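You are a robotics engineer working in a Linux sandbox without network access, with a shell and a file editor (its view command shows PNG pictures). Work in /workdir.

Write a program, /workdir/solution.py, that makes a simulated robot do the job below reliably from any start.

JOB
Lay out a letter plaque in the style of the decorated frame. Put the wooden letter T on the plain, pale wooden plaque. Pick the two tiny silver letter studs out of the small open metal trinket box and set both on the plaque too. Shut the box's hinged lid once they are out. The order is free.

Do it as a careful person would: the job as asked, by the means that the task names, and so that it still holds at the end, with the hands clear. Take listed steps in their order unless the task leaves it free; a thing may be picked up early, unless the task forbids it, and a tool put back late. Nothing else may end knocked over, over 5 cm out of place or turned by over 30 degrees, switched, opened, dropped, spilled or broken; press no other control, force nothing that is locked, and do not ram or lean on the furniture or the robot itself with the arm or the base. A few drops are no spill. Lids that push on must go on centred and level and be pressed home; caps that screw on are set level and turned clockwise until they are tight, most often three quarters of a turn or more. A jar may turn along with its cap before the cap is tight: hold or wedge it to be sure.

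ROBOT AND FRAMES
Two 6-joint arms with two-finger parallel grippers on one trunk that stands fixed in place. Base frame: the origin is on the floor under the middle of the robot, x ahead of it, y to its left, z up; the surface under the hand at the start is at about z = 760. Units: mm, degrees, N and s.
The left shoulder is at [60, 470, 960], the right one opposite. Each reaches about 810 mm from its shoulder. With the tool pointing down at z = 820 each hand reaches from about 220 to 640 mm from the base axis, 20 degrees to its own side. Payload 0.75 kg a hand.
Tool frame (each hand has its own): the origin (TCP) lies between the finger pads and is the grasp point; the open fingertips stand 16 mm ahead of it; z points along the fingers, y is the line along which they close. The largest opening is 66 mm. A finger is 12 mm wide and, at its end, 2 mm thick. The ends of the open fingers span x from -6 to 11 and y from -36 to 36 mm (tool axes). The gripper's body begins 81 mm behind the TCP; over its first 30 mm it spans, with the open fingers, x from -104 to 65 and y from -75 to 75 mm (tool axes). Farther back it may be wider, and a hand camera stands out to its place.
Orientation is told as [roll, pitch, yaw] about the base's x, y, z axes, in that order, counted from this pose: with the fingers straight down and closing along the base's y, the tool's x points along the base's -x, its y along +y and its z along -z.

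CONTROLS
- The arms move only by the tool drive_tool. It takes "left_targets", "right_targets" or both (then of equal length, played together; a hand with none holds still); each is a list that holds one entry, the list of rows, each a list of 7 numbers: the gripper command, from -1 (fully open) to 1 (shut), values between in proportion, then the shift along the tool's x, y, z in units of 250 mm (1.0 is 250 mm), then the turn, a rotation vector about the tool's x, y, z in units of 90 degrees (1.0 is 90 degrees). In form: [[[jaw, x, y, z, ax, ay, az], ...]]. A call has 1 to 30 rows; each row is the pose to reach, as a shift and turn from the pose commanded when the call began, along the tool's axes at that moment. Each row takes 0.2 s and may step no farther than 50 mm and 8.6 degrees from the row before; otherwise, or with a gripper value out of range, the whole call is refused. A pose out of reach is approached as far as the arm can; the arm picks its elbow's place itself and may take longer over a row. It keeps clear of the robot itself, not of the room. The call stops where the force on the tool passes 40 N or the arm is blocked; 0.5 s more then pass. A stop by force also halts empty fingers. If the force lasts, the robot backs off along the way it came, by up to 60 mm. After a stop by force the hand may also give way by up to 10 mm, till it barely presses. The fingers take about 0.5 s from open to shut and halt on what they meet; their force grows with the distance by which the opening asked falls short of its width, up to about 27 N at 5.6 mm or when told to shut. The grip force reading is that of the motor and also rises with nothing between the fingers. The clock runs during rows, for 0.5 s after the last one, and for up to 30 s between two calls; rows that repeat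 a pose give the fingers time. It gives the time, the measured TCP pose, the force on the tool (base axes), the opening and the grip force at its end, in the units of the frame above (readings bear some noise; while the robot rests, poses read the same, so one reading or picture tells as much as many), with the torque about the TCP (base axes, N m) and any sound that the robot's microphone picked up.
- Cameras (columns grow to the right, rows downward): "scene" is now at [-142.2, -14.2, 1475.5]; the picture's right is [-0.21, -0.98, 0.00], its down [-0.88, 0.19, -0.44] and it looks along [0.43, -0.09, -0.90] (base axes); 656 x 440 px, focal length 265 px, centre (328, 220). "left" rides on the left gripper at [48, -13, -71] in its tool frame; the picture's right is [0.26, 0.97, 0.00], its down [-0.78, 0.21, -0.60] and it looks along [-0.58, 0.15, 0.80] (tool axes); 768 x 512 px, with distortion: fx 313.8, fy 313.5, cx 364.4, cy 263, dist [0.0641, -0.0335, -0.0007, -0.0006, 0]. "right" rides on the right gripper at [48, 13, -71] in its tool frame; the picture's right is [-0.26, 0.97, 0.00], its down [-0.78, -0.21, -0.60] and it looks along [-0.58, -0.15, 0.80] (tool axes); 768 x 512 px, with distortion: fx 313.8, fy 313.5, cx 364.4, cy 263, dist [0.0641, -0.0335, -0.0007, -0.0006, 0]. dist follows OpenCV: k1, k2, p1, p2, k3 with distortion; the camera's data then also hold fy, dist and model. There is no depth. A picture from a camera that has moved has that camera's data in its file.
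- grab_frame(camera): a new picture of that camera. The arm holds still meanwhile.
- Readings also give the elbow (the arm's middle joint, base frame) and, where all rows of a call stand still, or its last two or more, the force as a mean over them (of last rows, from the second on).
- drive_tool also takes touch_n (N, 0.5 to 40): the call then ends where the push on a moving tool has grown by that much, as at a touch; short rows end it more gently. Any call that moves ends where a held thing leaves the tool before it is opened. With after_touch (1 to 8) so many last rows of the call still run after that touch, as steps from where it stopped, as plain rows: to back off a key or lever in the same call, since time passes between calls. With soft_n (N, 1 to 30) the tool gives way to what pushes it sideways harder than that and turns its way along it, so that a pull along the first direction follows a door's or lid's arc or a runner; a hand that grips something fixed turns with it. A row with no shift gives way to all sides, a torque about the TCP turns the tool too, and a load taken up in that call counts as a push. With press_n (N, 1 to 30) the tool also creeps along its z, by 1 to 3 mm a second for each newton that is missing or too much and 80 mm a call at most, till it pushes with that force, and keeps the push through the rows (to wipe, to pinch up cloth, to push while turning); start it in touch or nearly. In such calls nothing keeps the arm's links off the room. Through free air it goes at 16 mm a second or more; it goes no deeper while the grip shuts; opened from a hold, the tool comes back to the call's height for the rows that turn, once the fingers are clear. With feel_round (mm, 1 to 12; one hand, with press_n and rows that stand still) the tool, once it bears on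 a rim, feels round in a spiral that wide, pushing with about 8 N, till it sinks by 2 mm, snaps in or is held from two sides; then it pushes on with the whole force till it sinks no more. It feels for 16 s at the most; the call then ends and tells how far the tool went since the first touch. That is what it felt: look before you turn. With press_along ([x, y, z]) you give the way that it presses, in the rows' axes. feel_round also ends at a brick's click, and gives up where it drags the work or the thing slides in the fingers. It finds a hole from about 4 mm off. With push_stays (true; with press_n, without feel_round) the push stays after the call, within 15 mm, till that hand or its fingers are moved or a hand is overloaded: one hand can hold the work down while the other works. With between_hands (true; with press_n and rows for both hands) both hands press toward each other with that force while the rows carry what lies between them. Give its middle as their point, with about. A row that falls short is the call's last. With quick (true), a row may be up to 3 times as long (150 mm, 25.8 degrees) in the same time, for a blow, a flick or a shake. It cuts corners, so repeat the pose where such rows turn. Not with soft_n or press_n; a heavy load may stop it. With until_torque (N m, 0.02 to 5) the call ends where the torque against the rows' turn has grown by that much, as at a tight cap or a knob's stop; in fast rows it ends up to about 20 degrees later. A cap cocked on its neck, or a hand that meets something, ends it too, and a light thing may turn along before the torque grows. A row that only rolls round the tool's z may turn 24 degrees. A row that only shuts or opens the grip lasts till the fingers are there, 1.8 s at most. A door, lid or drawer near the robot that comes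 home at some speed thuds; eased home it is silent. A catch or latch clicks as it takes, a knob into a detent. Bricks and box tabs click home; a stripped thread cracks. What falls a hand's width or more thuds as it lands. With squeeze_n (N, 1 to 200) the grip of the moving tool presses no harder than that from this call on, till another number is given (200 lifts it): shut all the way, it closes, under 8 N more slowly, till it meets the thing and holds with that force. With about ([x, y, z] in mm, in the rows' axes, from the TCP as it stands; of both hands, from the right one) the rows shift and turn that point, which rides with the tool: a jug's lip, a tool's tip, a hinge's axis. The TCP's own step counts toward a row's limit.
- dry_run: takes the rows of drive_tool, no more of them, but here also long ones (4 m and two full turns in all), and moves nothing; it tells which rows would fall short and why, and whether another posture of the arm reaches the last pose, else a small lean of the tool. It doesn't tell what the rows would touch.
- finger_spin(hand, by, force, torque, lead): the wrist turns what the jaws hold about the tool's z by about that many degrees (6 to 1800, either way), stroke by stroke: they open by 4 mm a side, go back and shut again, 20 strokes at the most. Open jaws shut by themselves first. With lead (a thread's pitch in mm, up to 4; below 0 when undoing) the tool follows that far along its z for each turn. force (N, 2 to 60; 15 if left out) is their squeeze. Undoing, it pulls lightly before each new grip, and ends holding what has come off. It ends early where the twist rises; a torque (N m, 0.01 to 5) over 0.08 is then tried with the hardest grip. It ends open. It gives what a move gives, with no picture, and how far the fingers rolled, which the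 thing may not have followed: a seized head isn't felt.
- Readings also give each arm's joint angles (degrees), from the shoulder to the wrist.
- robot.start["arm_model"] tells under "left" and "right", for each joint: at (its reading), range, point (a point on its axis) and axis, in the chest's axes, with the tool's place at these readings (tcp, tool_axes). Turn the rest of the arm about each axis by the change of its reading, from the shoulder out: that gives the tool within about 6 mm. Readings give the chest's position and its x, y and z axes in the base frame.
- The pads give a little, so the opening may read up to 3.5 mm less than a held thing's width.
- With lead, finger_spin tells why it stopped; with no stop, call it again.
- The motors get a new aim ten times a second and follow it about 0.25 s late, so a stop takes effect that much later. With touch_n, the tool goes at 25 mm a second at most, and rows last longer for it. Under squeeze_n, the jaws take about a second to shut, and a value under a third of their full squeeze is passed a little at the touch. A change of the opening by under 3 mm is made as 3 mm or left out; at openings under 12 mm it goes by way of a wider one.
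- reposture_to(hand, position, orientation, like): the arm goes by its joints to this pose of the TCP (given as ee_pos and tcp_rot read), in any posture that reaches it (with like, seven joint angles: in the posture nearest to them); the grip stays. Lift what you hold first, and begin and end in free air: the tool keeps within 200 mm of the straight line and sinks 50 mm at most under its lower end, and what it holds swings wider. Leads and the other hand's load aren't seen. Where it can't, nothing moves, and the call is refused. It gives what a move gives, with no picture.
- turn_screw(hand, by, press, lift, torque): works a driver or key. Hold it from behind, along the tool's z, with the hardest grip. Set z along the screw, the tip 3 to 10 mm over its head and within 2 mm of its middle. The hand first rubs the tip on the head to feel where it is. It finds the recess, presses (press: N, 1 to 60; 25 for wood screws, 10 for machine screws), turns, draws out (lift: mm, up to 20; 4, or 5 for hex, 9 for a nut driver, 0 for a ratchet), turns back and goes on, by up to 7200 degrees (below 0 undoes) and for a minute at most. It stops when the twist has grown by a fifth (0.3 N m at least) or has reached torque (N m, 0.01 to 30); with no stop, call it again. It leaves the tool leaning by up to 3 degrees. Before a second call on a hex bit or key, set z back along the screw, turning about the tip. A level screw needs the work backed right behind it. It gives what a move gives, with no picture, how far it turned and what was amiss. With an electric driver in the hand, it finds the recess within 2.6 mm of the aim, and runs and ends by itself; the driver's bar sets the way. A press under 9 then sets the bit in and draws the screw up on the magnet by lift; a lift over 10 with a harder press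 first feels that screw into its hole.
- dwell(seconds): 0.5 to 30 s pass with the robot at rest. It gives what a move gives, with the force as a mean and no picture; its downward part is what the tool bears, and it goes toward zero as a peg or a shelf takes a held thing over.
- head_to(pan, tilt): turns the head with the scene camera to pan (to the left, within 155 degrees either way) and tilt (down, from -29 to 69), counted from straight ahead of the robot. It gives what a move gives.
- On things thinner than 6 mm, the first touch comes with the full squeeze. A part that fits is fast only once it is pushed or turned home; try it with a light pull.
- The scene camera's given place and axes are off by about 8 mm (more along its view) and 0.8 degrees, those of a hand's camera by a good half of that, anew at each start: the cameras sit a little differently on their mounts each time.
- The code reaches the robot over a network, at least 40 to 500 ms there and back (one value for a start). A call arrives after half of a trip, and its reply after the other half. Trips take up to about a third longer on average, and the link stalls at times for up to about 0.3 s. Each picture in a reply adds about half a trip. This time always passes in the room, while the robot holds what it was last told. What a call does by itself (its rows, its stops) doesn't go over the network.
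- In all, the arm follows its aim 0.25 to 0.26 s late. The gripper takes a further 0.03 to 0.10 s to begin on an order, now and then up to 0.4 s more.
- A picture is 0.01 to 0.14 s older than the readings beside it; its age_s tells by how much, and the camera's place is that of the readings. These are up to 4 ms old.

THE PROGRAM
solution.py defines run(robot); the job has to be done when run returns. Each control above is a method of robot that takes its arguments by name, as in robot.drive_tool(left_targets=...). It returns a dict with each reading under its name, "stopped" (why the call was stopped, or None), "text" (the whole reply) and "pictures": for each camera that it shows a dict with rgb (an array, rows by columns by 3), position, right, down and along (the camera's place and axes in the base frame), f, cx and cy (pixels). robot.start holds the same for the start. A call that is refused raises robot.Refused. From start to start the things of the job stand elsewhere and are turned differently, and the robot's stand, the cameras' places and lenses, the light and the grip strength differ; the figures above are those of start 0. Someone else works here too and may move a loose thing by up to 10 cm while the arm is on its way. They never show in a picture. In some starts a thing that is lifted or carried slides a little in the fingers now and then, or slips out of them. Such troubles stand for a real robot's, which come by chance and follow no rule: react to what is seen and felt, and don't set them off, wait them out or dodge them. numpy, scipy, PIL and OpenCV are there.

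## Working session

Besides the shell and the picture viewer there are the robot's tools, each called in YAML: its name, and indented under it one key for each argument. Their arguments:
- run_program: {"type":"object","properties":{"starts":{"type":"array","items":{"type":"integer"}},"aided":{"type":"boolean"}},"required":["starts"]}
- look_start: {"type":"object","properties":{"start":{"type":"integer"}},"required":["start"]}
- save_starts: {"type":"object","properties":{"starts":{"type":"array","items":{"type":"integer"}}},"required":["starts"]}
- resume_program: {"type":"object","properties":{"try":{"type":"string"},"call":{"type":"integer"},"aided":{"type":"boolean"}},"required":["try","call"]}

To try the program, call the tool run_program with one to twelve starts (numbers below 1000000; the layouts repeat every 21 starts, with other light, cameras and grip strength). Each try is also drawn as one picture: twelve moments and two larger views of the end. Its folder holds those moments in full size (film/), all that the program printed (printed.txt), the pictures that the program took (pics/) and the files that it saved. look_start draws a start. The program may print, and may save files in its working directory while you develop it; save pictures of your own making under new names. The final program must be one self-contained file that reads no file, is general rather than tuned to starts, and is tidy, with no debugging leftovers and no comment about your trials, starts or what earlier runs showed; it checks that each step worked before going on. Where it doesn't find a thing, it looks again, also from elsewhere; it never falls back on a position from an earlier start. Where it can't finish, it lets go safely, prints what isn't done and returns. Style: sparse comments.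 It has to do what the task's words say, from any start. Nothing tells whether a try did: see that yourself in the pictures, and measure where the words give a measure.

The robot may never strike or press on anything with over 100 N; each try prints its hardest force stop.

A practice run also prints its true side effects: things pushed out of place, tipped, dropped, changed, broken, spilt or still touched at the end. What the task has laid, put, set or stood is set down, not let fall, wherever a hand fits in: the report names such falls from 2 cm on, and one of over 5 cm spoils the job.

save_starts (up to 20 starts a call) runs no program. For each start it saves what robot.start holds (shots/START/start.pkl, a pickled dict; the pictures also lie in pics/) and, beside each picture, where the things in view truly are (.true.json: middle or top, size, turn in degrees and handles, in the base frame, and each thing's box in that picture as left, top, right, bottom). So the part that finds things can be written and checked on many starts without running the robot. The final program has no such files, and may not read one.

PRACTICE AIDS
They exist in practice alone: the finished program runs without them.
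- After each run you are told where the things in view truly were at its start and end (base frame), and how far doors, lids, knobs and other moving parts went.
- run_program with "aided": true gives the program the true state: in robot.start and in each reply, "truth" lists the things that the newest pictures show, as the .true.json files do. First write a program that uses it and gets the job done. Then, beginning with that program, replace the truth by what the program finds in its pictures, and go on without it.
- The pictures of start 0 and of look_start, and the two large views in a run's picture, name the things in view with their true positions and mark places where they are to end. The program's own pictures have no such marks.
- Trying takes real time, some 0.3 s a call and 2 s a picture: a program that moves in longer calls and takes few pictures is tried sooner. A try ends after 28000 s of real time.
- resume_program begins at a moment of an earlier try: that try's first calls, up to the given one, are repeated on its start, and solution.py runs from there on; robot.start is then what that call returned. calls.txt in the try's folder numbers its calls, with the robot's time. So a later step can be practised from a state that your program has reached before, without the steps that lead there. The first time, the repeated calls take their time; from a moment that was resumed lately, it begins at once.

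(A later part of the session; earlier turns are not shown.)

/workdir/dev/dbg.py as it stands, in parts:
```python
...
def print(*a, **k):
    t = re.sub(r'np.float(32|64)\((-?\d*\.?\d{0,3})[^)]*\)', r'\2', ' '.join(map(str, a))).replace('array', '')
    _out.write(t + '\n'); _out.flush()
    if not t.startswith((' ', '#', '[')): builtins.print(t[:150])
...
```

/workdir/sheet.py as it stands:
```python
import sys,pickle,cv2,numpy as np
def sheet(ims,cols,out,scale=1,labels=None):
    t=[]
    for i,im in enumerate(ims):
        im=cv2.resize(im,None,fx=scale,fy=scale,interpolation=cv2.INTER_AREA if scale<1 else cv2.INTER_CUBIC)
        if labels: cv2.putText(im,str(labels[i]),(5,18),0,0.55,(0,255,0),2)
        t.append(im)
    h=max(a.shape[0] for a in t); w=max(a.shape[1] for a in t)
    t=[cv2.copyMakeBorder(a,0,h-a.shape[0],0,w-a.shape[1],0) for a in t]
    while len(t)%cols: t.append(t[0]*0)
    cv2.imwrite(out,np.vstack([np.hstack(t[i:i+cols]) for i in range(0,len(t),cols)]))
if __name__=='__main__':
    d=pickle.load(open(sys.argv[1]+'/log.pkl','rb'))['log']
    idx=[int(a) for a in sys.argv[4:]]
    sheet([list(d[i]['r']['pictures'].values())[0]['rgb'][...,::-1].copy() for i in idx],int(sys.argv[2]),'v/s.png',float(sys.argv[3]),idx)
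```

```bash
cd /workdir && sed -n 561,1070p solution.py
```

```text
        poses = [self.chain.forward(aim)[:2] for aim in aims + aims[-1:]]
        self.parked = False
        for i in range(0, len(poses) - 1, 30):
            p0, R0 = poses[i]
            rows = [np.r_[(p - p0) @ R0 / 250, rotvec(R0.T @ R) / 90] for p, R in poses[i + 1:i + 31]]
            stop = self.drive(rows)
            if stop:
                break
        self.trail = self.AT_REST if stop else trail
        travel = np.linalg.norm(self.tip - start[0]) + abs(wrap(self.pose[1] - start[1]))
        self.doubt = self.doubt + np.diag([1., 1., 3.]) * travel / 200
        if self.load is not None:
            if stop:
                self.drive(np.zeros((4, 6)))
            self.last_held = self.tip
            if self.opening < 7:
                self.load = None
                raise Failed('it slipped out of the fingers')
        return stop

    def line(self, pose, pace):
        here = self.pose
        swing = abs(self.twist(*pose[:2]) - self.twist(*here[:2])) + abs(self.outward(pose[0]) - self.outward(here[0]))
        rows = max(np.linalg.norm(pose[0] - here[0]) / pace, (swing + np.linalg.norm(pose[2] - here[2])) / 3.5)
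        t = np.linspace(0, 1, int(rows) + 3)[1:]
        return [self.between(here, pose, s) for s in t * t * (3 - 2 * t)]

    def go(self, pose, pace=12., within=9.):
        for _ in range(3):
            stop = self.follow(self.line(pose, pace))
            if stop:
                pace /= 2
            elif np.linalg.norm(self.tip - pose[0]) < within:
                return
        if stop:
            raise Failed('the hand was blocked')

    def lift(self, z):
        tip, yaw, lean = self.pose
        if tip[2] < z - 6:
            self.go(self.stance(at_height(tip, z), yaw, lean))

    def hop(self, pose):
        """Goes there over the top of the open lid."""
        z = max(ABOVE_ALL, self.tip[2], pose[0][2])
        self.lift(z)
        if pose[0][2] < z - 12:
            self.go(self.stance(at_height(pose[0], z), *pose[1:]), 20., 20.)
        self.go(pose, 20.)

    def touch(self, pose):
        """Lowers the tip to the pose in short steps until it stalls; tells how far above the pose."""
        owed, corner = 0., 5 * np.sin(np.radians(np.linalg.norm(pose[2])))
        for _ in range(30):
            tip = self.tip
            above = tip[2] - corner - pose[0][2]
            step = np.clip(.4 * above, 2.5, 9)
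            aim = at_height(pose[0] if above > 3 and not owed else tip, tip[2] - step)
            self.follow(self.line((aim, *pose[1:]), 5.))
            sunk = tip[2] - self.tip[2]
            owed = owed + step - sunk if sunk < .5 * step else 0.
            if above < -16 or sunk < .8 and owed > (3.5 if above < 3 else 8):
                if pose[0][2] + above < TABLE + 5:
                    self.ease(owed)
                return above - sunk
        raise Failed('the hand did not come down')

    def ease(self, push):
        """Takes the push off the desk, on which a closing finger would jam."""
        here = self.pose
        self.follow(self.line(raised(here, max(push - 1.5, 2)), 5.))
        if self.tip[2] > here[0][2] + 1.2:
            self.follow(self.line(raised(here, .5), 5.))

    def park(self):
        if not self.parked:
            self.lift(ABOVE_ALL)
            tip, yaw, _ = self.pose
            self.go(self.stance(at_height(tip, max(tip[2], 990)), yaw), 20., 20.)
            self.go((np.array([300., np.sign(self.shoulder[1]) * 420, 1005.]), 0., np.zeros(3)), 20., 20.)
            self.parked = True

    def let_go(self):
        """Puts what is still held back where it lay, or failing that straight down, and raises the open hand."""
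        if self.load is not None:
            (tip, yaw, lean), source, self.source = self.pose, self.source, None
            if source:
                self.hop(raised(source, 30))
            self.touch(source or self.stance(at_height(tip, PLAQUE_TOP), yaw, lean))
        if self.grip == 0:
            self.set_grip(self.opening + 9)
        self.lift(ABOVE_ALL)
        self.set_grip(FULL_OPENING)

    def picture(self):
        return View(self.robot.grab_frame(camera=self.side)['pictures'][self.side])

    def look(self):
        self.view = view = self.picture()
        hide_fingers(view, self.mount, self.opening)
        if self.load is not None:
            view.hide(self.load, self.mount)
        p, R = self.tool()
        view.pose = p + R @ self.mount[0], R @ self.mount[1]
        return view

    def see(self, shape, near, half):
        """Where the shape lies, or None. Its outline also corrects the hand's tilt and height."""
        fit = locate(self.look(), shape, near, half, self.tool()[0], self.doubt)
        if fit:
            self.view.pose = fit.camera
            self.tilt = turn([*fit.correction[:2], 0.]) @ self.tilt
            self.shift[2] += fit.correction[2]
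            self.doubt = fit.doubt
            return fit.pose


# ---------------------------------------------------------------- the job

def ring(centre, radius, count=12):
    return np.array([centre + radius * heading(a) for a in np.arange(0, 360, 360 / count)])


class Job:
    def __init__(self, robot):
        self.robot = robot
        self.left, self.right = Arm(robot, 'left'), Arm(robot, 'right')
        self.where = {}
        self.studs = []  # those that lie well on the plaque
        self.partings = []  # where studs last left the hand
        self.letter_laid = self.lid_shut = False
        self.setbacks = self.lid_misses = 0

    @property
    def variation(self):
        """A turn of the hand that differs after each setback, so that no attempt repeats the last."""
        return (0, 25, -25)[self.setbacks % 3]

    def survey(self, arm, shape):
        """Up to three poses in the arm's range at which the head camera may see the shape, the likeliest first."""
        self.left.park()
        self.right.park()
        self.robot.head_to(pan=0, tilt=52)
        view = View(self.robot.grab_frame(camera='scene')['pictures']['scene'])
        poses = [pose for pose in sightings(view, shape) if gap(pose, arm.shoulder) < arm.RANGE]
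        if not poses:
            raise Failed(shape.name + ' was not found')
        return poses[:3]

    def bring(self, arm, place, z=ABOVE_ALL, swing=0.):
        """Takes the hand's camera to where it sees the place."""
        (self.right if arm is self.left else self.left).park()
        arm.hop(arm.vantage(at_height(place, PLAQUE_TOP), z, arm.outward(place) + swing + self.variation))

    def calibrate(self, arm):
        """Locates the hand's camera, then ties the arm's readings to the plaque as the head camera sees it."""
        arm.set_grip(FULL_OPENING)
        for attempt, swing in enumerate((0, 40, -40, 0, 40, -40)):
            plaque = self.survey(arm, PLAQUE)[:1 + attempt // 3][-1]
            self.bring(arm, plaque, ABOVE_ALL + 20 if attempt < 3 else HIGH, swing)
            mount, share = fit_mount(arm.picture(), arm.mount)
            if share < .9 - .05 * attempt:
                continue
            arm.mount = mount
            seen = arm.see(PLAQUE, plaque, 80)
            if seen is None or abs(wrap(plaque[2] - seen[2], 180)) > 15:
                continue
            arm.tilt = turn(UP * wrap(plaque[2] - seen[2], 180)) @ arm.tilt
            self.bring(arm, seen, ABOVE_ALL, swing)
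            seen = arm.see(PLAQUE, np.r_[seen[:2], plaque[2:]], 60)
            if seen is not None and gap(seen, plaque) < 40 + 15 * attempt:
                arm.shift[:2] += (plaque - seen)[:2]
                arm.calibrated, self.where[PLAQUE] = True, np.r_[plaque[:2], seen[2:]]
                return
        raise Failed('the plaque was not found')

    def find(self, arm, shape):
        """Looks where the shape was last seen, from elsewhere, and, if empty-handed, where the head camera suggests."""
        def leads():
            yield self.where[shape], ABOVE_ALL, 0
            yield self.where[shape], HIGH, 35
            if arm.load is None:
                yield from ((near, HIGH, 0) for near in self.survey(arm, shape))

        if not arm.calibrated:
            self.calibrate(arm)
        for near, z, swing in leads():
            self.bring(arm, near, z, swing)
            pose = arm.see(shape, near, 130)
            if pose is not None and (gap(pose, near) > 25 or z > ABOVE_ALL):
                self.bring(arm, pose, ABOVE_ALL, swing)
                pose = arm.see(shape, pose, 40)
            if pose is not None:
                self.where[shape] = pose
                return pose
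        raise Failed(shape.name + ' was not found')

    def track(self, arm, shape):
        """A new look at close range, at something that should not have moved."""
        was = self.where[shape]
        pose = find_leaning(arm.look(), shape, was, 15, expected=True) if was[3] == LEANING else arm.see(shape, was, 15)
        if pose is None or gap(pose, was) > 15 or abs(wrap(pose[2] - was[2], shape.period)) > 12:
            raise Failed(shape.name + ' is not where it was')
        pose[2] = was[2] + wrap(pose[2] - was[2], shape.period)
        self.where[shape] = pose
        return pose

    def find_box(self):
        """The open box, its yaw towards the hinge, and the studs in it."""
        was = self.where[BOX]
        pose = self.find(self.right, BOX)
        box = find_lid(self.right.view, pose)
        self.lid_misses = self.lid_misses + 1 if box is None else 0
        if box is None:
            self.where[BOX] = was
            self.lid_shut = self.lid_misses >= 3  # open from none of three sides
            raise Failed('the open lid was not found')
        self.where[BOX] = box
        return box, find_studs(self.right.view, box, 27, BOX_FLOOR)[:2 - len(self.studs) // 2]

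    def get_bearings(self):
        for arm, shape in ((self.left, LETTER), (self.right, BOX)):
            self.where[shape] = self.survey(arm, shape)[0]
        self.find_box()
        return True

    def lid(self):
        """Points on the lid and its knob."""
        box = self.where[BOX]
        angle, outside = (0, UP) if self.lid_shut else (LID_OPEN, heading(box[2]))
        edge = lid_outline(box, angle)[0]
        middle = edge.mean(0)
        return np.vstack([edge, (edge + middle) / 2, middle + 17 * outside])

    def obstacles(self, shapes=(), studs=()):
        """Points on the box, its lid, and these shapes and studs."""
        rim, _, out = BOX.outline(self.where[BOX])
        points = [rim, rim - 3 * out, self.lid()]
        for shape in shapes:
            edge, _, out = shape.outline(self.where[shape])
            points += [edge, edge - 4 * out, edge - 8 * out]
        return np.vstack(points + [ring(stud + UP * STUD_HEIGHT, STUD_RADIUS) for stud in studs])

    def carry(self, arm, goal, radius):
        """Takes the load to above the goal, low and round the lid, so that a slip is only a short fall."""
        arm.lift(CARRY)
        points, start, box = self.obstacles(), arm.pose, self.where[BOX]
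        end = arm.stance(at_height(goal[0], CARRY), *goal[1:])
        needed = min(10, *(clearance(p, 16, points, radius) - 1 for p in (start, end)))
        corners = [arm.stance(p, goal[1]) for p in ring(at_height(box, CARRY) + 50 * heading(box[2]), 90 + radius)]
        ways = [(start, *way, end) for n in range(3) for way in itertools.permutations(filter(arm.reaches, corners), n)]
        for way in sorted(ways, key=lambda way: sum(gap(a[0], b[0]) for a, b in zip(way, way[1:]))):
            if all(clearance(arm.between(a, b, t), 16, points, radius) > needed
                   for a, b in zip(way, way[1:]) for t in np.linspace(0, 1, 13)):
                for pose in way[1:]:
                    arm.go(pose)
                return
        arm.hop(end)

    def set_down(self, arm, goal, radius, opening):
        """Carries the load to a pose on the plaque, which may be moved meanwhile, and lets go there."""
        was = self.where[PLAQUE]

        def moved():
            now = self.where[PLAQUE]
            angle = wrap(now[2] - was[2], 180)
            R = turn(UP * angle)
            return arm.stance(at_height(now, 0) + R @ (goal[0] - at_height(was, 0)), goal[1] + angle, R @ goal[2])

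        self.carry(arm, goal, radius)
        try:
            self.track(arm, PLAQUE)
        except Failed:
            self.find(arm, PLAQUE)
            arm.hop(raised(moved(), 30))
            with contextlib.suppress(Failed):
                self.track(arm, PLAQUE)
        arm.touch(moved())
        arm.set_grip(opening)

    def inspect(self, arm):
        """Notes what lies well on the plaque. Gives the T's pose if it is on it, and ill-placed studs."""
        plaque = self.find(arm, PLAQUE)
        view = arm.view
        best = best_fit(view, LETTER, plaque, 85, PLAQUE_TOP, STEADY, (5, 3, 3))
        letter, perched = None, []
        if best.score > .62 and PLAQUE.inside(plaque, best.pose[:3] + LETTER_BALANCE * heading(best.pose[2])) > -3:
            letter = self.where[LETTER] = best.pose
            perched = [s for s in find_studs(view, letter, 45, PLAQUE_TOP + LETTER.height)
                       if LETTER.inside(letter, s) > 0]
        self.letter_laid = letter is not None and min(PLAQUE.inside(plaque, p) for p in LETTER.outline(letter)[0]) > -1
        lying = [s for s in find_studs(view, plaque, 75, PLAQUE_TOP)
                 if PLAQUE.inside(plaque, s) > 0 and all(gap(s, p) > 9 for p in perched)]
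        good = [PLAQUE.inside(plaque, s) > 5 and LETTER.inside(self.where[LETTER], s) < -4 for s in lying]
        self.studs = [s for s, ok in zip(lying, good) if ok]
        return letter, perched + [s for s, ok in zip(lying, good) if not ok]

    def find_letter(self, on_plaque):
        """The T's pose: leaning on the plaque's edge after a fall, flat on the plaque, or on the desk."""
        near = self.where[LETTER]
        if PLAQUE.inside(self.where[PLAQUE], near) > -LETTER.radius:
            self.bring(self.left, near)
            leaning = find_leaning(self.left.look(), LETTER, near, 60)
            if leaning is not None:
                return leaning
        if on_plaque is not None:
            return on_plaque
        near[3] = TABLE
        return self.find(self.left, LETTER)

    def plan_letter(self, letter, plaque):
        """Grasp and release poses that keep the T level and lay it square to the plaque, leaning least."""
        arm, options = self.left, []
        beside, ahead = self.obstacles([PLAQUE] * int(letter[3] < PLAQUE_TOP)), self.obstacles(studs=self.studs)
        for flip, angle, slide, hold in itertools.product((0, 180), range(0, 360, 45), (0, -15, 15), (0, -22)):
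            yaw = plaque[2] + angle
            ends = ((at_height(letter, letter[3]) + hold * heading(letter[2]), letter[2] + flip),
                    (at_height(plaque, PLAQUE_TOP) + slide * heading(plaque[2]) + hold * heading(yaw), yaw + flip))
            twists = [arm.twist(*end) for end in ends]
            for lean in sorted(range(-36, 37, 3), key=abs):
                grasp, release = ((tip, yaw, lean * np.cross(heading(yaw), UP)) for tip, yaw in ends)
                if max(map(abs, twists)) < 150 and arm.reaches(grasp) and arm.reaches(release):
                    room = min(clearance(grasp, 36, beside), clearance(release, 30, ahead, LETTER.radius - hold), 12)
                    cost = (abs(lean) + .2 * max(-lean, 0) + .3 * abs(slide) - .6 * hold - 4 * room
                            + {90: 0, 0: 8}.get(angle % 180, 25)
                            + .02 * abs(twists[0] - twists[1]) + .02 * max(map(abs, twists)))
                    options.append((cost, grasp, release, hold, 36 if clearance(grasp, 36, beside) > 2 else 25))
                    break
        if not options:
            raise Failed('the letter T is out of reach')
        return min(options, key=lambda option: option[0])[1:]

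    def lay_letter(self):
        arm = self.left
        on_plaque = self.inspect(arm)[0]
        if self.letter_laid:
            return True
        letter = self.where[LETTER] = self.find_letter(on_plaque)
        grasp, release, hold, opening = self.plan_letter(letter, self.where[PLAQUE])
        arm.set_grip(opening)
        arm.hop(raised(grasp, 55))
        for height in (28, 18):
            now = self.track(arm, LETTER)
            pose = at_height(now, now[3]) + hold * heading(now[2]), grasp[1] + now[2] - letter[2], grasp[2]
            arm.go(raised(pose, height))
        if arm.touch(pose) > 5:
            raise Failed('a finger landed on the letter T')
        edge, _, out = LETTER.outline(now)
        arm.grasp(pose, np.vstack([edge + 3 * out - UP * depth for depth in (0, LETTER.height)]), 13, 19)
        try:
            self.set_down(arm, release, LETTER.radius - hold, 30)
        finally:
            arm.let_go()
            self.where[LETTER] = np.r_[arm.last_held[:2], letter[2:]]

    def plan_stud(self):
        """The release pose on the plaque with the most room about it, leaning least."""
        arm, plaque, points, options = self.right, self.where[PLAQUE], self.obstacles([LETTER], self.studs), []
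        for u, v in itertools.product(range(-42, 43, 3), range(-24, 25, 3)):
            spot = at_height(plaque, PLAQUE_TOP) + turn(UP * plaque[2]) @ [u, v, 0]
            free = min([-LETTER.inside(self.where[LETTER], spot)] + [gap(spot, s) - STUD_RADIUS for s in self.studs])
            if free < 14:
                continue
            for swing in (0, -30, 30, -60, 60):
                pose = arm.stance(spot, arm.outward(spot) + swing)
                lean = np.linalg.norm(pose[2])
                room = min(clearance(pose, 21, points), clearance(raised(pose, 30), 21, points), 9)
                merit = (4 * room - max(gap(spot, plaque), 30) + .5 * min(free, 22)
                         - lean * (.5 + abs(swing) / 120) - abs(swing) / 20 - 20 * (not arm.reaches(pose)))
                options.append((merit, pose))
        if not options:
            raise Failed('no room on the plaque')
        return max(options, key=lambda option: option[0])[1]

    def find_dropped_stud(self):
        """Searches the desk where studs left the hand, round the box and the plaque, and then farther out."""
        arm = self.right
        places = self.partings + [self.where[BOX], self.where[PLAQUE]]
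        wider = [(p, 0) for place in places[:2] for p in ring(at_height(place, TABLE), 100, 6)]
        for place, swing in list(itertools.product(places, (-20, 50))) + wider:
            self.bring(arm, place, ABOVE_ALL, swing)
            for shape in (BOX, PLAQUE):
                with contextlib.suppress(Failed):
                    self.track(arm, shape)
            for points in (self.lid(), BOX.outline(self.where[BOX])[0], PLAQUE.outline(self.where[PLAQUE])[0]):
                arm.view.hide(points)
            for stud in find_studs(arm.view, place, 85, TABLE):
                if arm.reaches(arm.stance(stud, 0.)):
                    return stud
        raise Failed('a stud was not found')

    def plan_pick(self, stud, others):
        """The grasp with the most room about it. It spares the open lid, a push on which tips the box."""
        arm, lid, liked, options = self.right, self.lid(), self.where[BOX][2] + self.variation, []
        points = self.obstacles({TABLE: [PLAQUE], PLAQUE_TOP: [LETTER]}.get(stud[2], []), others)
        margin = 0 if stud[2] == BOX_FLOOR else 4
        for yaw, lean in itertools.product(arm.outward(stud) + np.arange(-140, 141, 5), (0, -14, 14)):
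            pose = arm.stance(stud, yaw, lean * np.cross(heading(yaw), UP))
            if arm.reaches(pose) and min(clearance(raised(pose, z), 21, lid) for z in (0, 25, 50, 75)) > margin:
                merit = min(clearance(pose, 21, points), 7) - abs(wrap(yaw - liked)) / 50 - abs(lean) / 2
                options.append((merit, pose))
        if not options:
            raise Failed('a stud is out of reach or under the lid')
        return max(options, key=lambda option: option[0])[1]

    def pick_stud(self, stud, others):
        arm, pose = self.right, self.plan_pick(stud, others)
        beyond = 5 * at_height(attitude(*pose[1:])[:, 2], 0)  # brings a leaning finger's lower corner to the stud
        arm.set_grip(21)
        arm.hop(raised(pose, 48))
        for height in (26, 16):
            if stud[2] == BOX_FLOOR:
                self.track(arm, BOX)
            else:
                arm.look()
            seen = find_studs(arm.view, pose[0], 12 if stud[2] == TABLE else 9, stud[2], expected=True)
            if not seen:
                raise Failed('the stud is not where it was')
            pose = seen[0] + beyond, *pose[1:]
            arm.go(raised(pose, height))
        if arm.touch(pose) > 6:
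            raise Failed('a finger landed beside the stud')
        arm.grasp(pose, ring(pose[0] + 2 * UP, 8), 8, 14)

    def lay_stud(self):
        astray = self.inspect(self.right)[1]
        inside = [] if self.lid_shut else self.find_box()[1]
        if len(self.studs) >= 2 and not inside:
            return True
        release = self.plan_stud()
        studs = inside or astray or [self.find_dropped_stud()]
        self.pick_stud(studs[0], studs[1:] + self.studs)
        try:
            self.set_down(self.right, release, STUD_RADIUS, 21)
        finally:
            self.right.let_go()
            self.partings = [self.right.last_held] + self.partings[:2]

    def shut_lid(self):
        if self.lid_shut:
            return True
        arm, (box, inside) = self.right, self.find_box()
        if inside:
            raise Failed('a stud is still in the box')

        def behind(angle, off):
            """The pose that far off the lid's outside, near its free edge."""
            cos, sin = heading(angle)[:2]
            return arm.stance(at_height(box, HINGE_Z) + heading(box[2]) * (HINGE_OUT - 58 * cos + off * sin)
                              + UP * (58 * sin + off * cos), box[2])

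        arm.set_grip(0)
        arm.hop(behind(LID_OPEN, 24))
        arm.go(behind(LID_OPEN, 12), 4.)
        arm.follow([behind(angle, 8) for angle in np.arange(LID_OPEN, 12, -3.5)])
        pressed = abs(arm.touch(behind(0, 7.5))) < 5
        arm.lift(ABOVE_ALL)
        arm.set_grip(FULL_OPENING)
        self.bring(arm, box)
        self.lid_shut = pressed and find_lid(arm.look(), box) is None
        if not self.lid_shut:
            raise Failed('the lid did not shut')
        return True

    def review(self):
        self.inspect(self.right)
        return True

    def undone(self):
        return [text for done, text in ((self.letter_laid, 'the letter T is not on the plaque'),
                                        (len(self.studs) >= 2, 'the studs are not both on the plaque'),
                                        (self.lid_shut, 'the lid is not shut')) if not done]

    def clear_hands(self, park=False):
        for arm in (self.left, self.right):
            for _ in range(2):
                try:
                    arm.let_go()
                    if park:
                        arm.park()
                    break
                except (Failed, self.robot.Refused) as why:
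                    print('Clearing the', arm.side, 'hand:', why)

    def achieve(self, step, tries):
        """A step looks first and tells whether its goal holds; if not, it works towards it once."""
        for _ in range(tries):
            try:
                if step():
                    return True
            except (Failed, self.robot.Refused) as why:
                print('Setback:', why)
                self.setbacks += 1
                self.clear_hands()
        return False


def run(robot):
    job = Job(robot)
    if job.achieve(job.get_bearings, 3):
        for _ in range(2):
            for step, tries in ((job.lay_letter, 6), (job.lay_stud, 8), (job.shut_lid, 3), (job.review, 2)):
                job.achieve(step, tries)
            if not job.undone():
                break
    job.clear_hands(park=True)
    print('Not done: ' + '; '.join(job.undone()) if job.undone() else 'Done.')
```

```bash
cd /workdir && python - <<'E'
import glob,cv2
from sheet import sheet
ims=[];lab=[]
for s in (649,650):
    F=sorted(glob.glob(f'runs/032_start{s}/pics/*_left.png'))[3:13]
    while len(F)<10: F.append(F[-1])
    for f in F:
        im=cv2.imread(f); ims.append(cv2.resize(im,(768,512))); lab.append(str(s)+' '+f.split('/')[-1][:-4])
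sheet(ims,5,'v/s2.png',.5,lab)
E
python - <<'E'
import ast,re
src=open('/workdir/solution.py').read()
t=ast.parse(src)
names=set()
for n in ast.walk(t):
    if isinstance(n,(ast.FunctionDef,ast.ClassDef)): names.add(n.name)
    if isinstance(n,ast.Assign):
        for tg in n.targets:
            for m in ast.walk(tg):
                if isinstance(m,ast.Name): names.add(m.id)
                if isinstance(m,ast.Attribute): names.add(m.attr)
print([n for n in names if len(re.findall(r'\b'+re.escape(n)+r'\b',src))<2])
print(re.findall(r'truth|open\(|imwrite|imread|np\.load|pickle',src))
E
```

```text
[]
[]
```

View /workdir/v/s2.png

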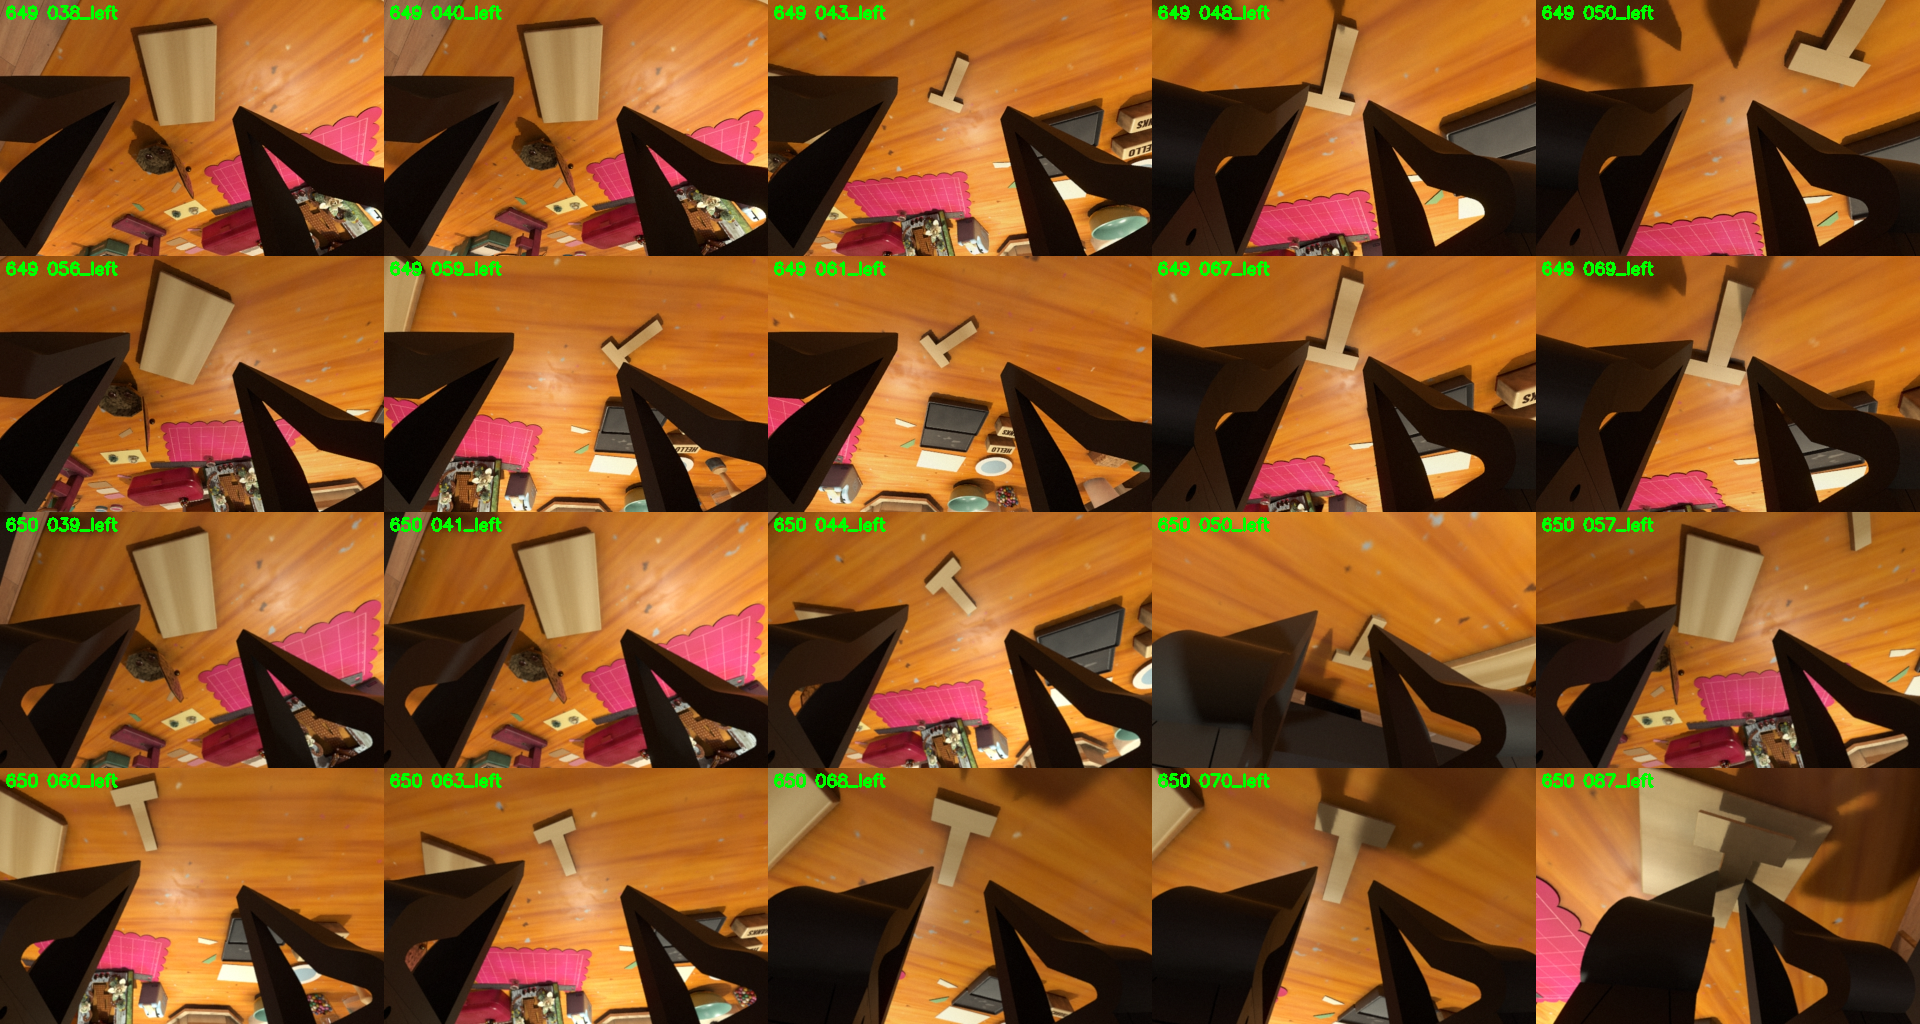

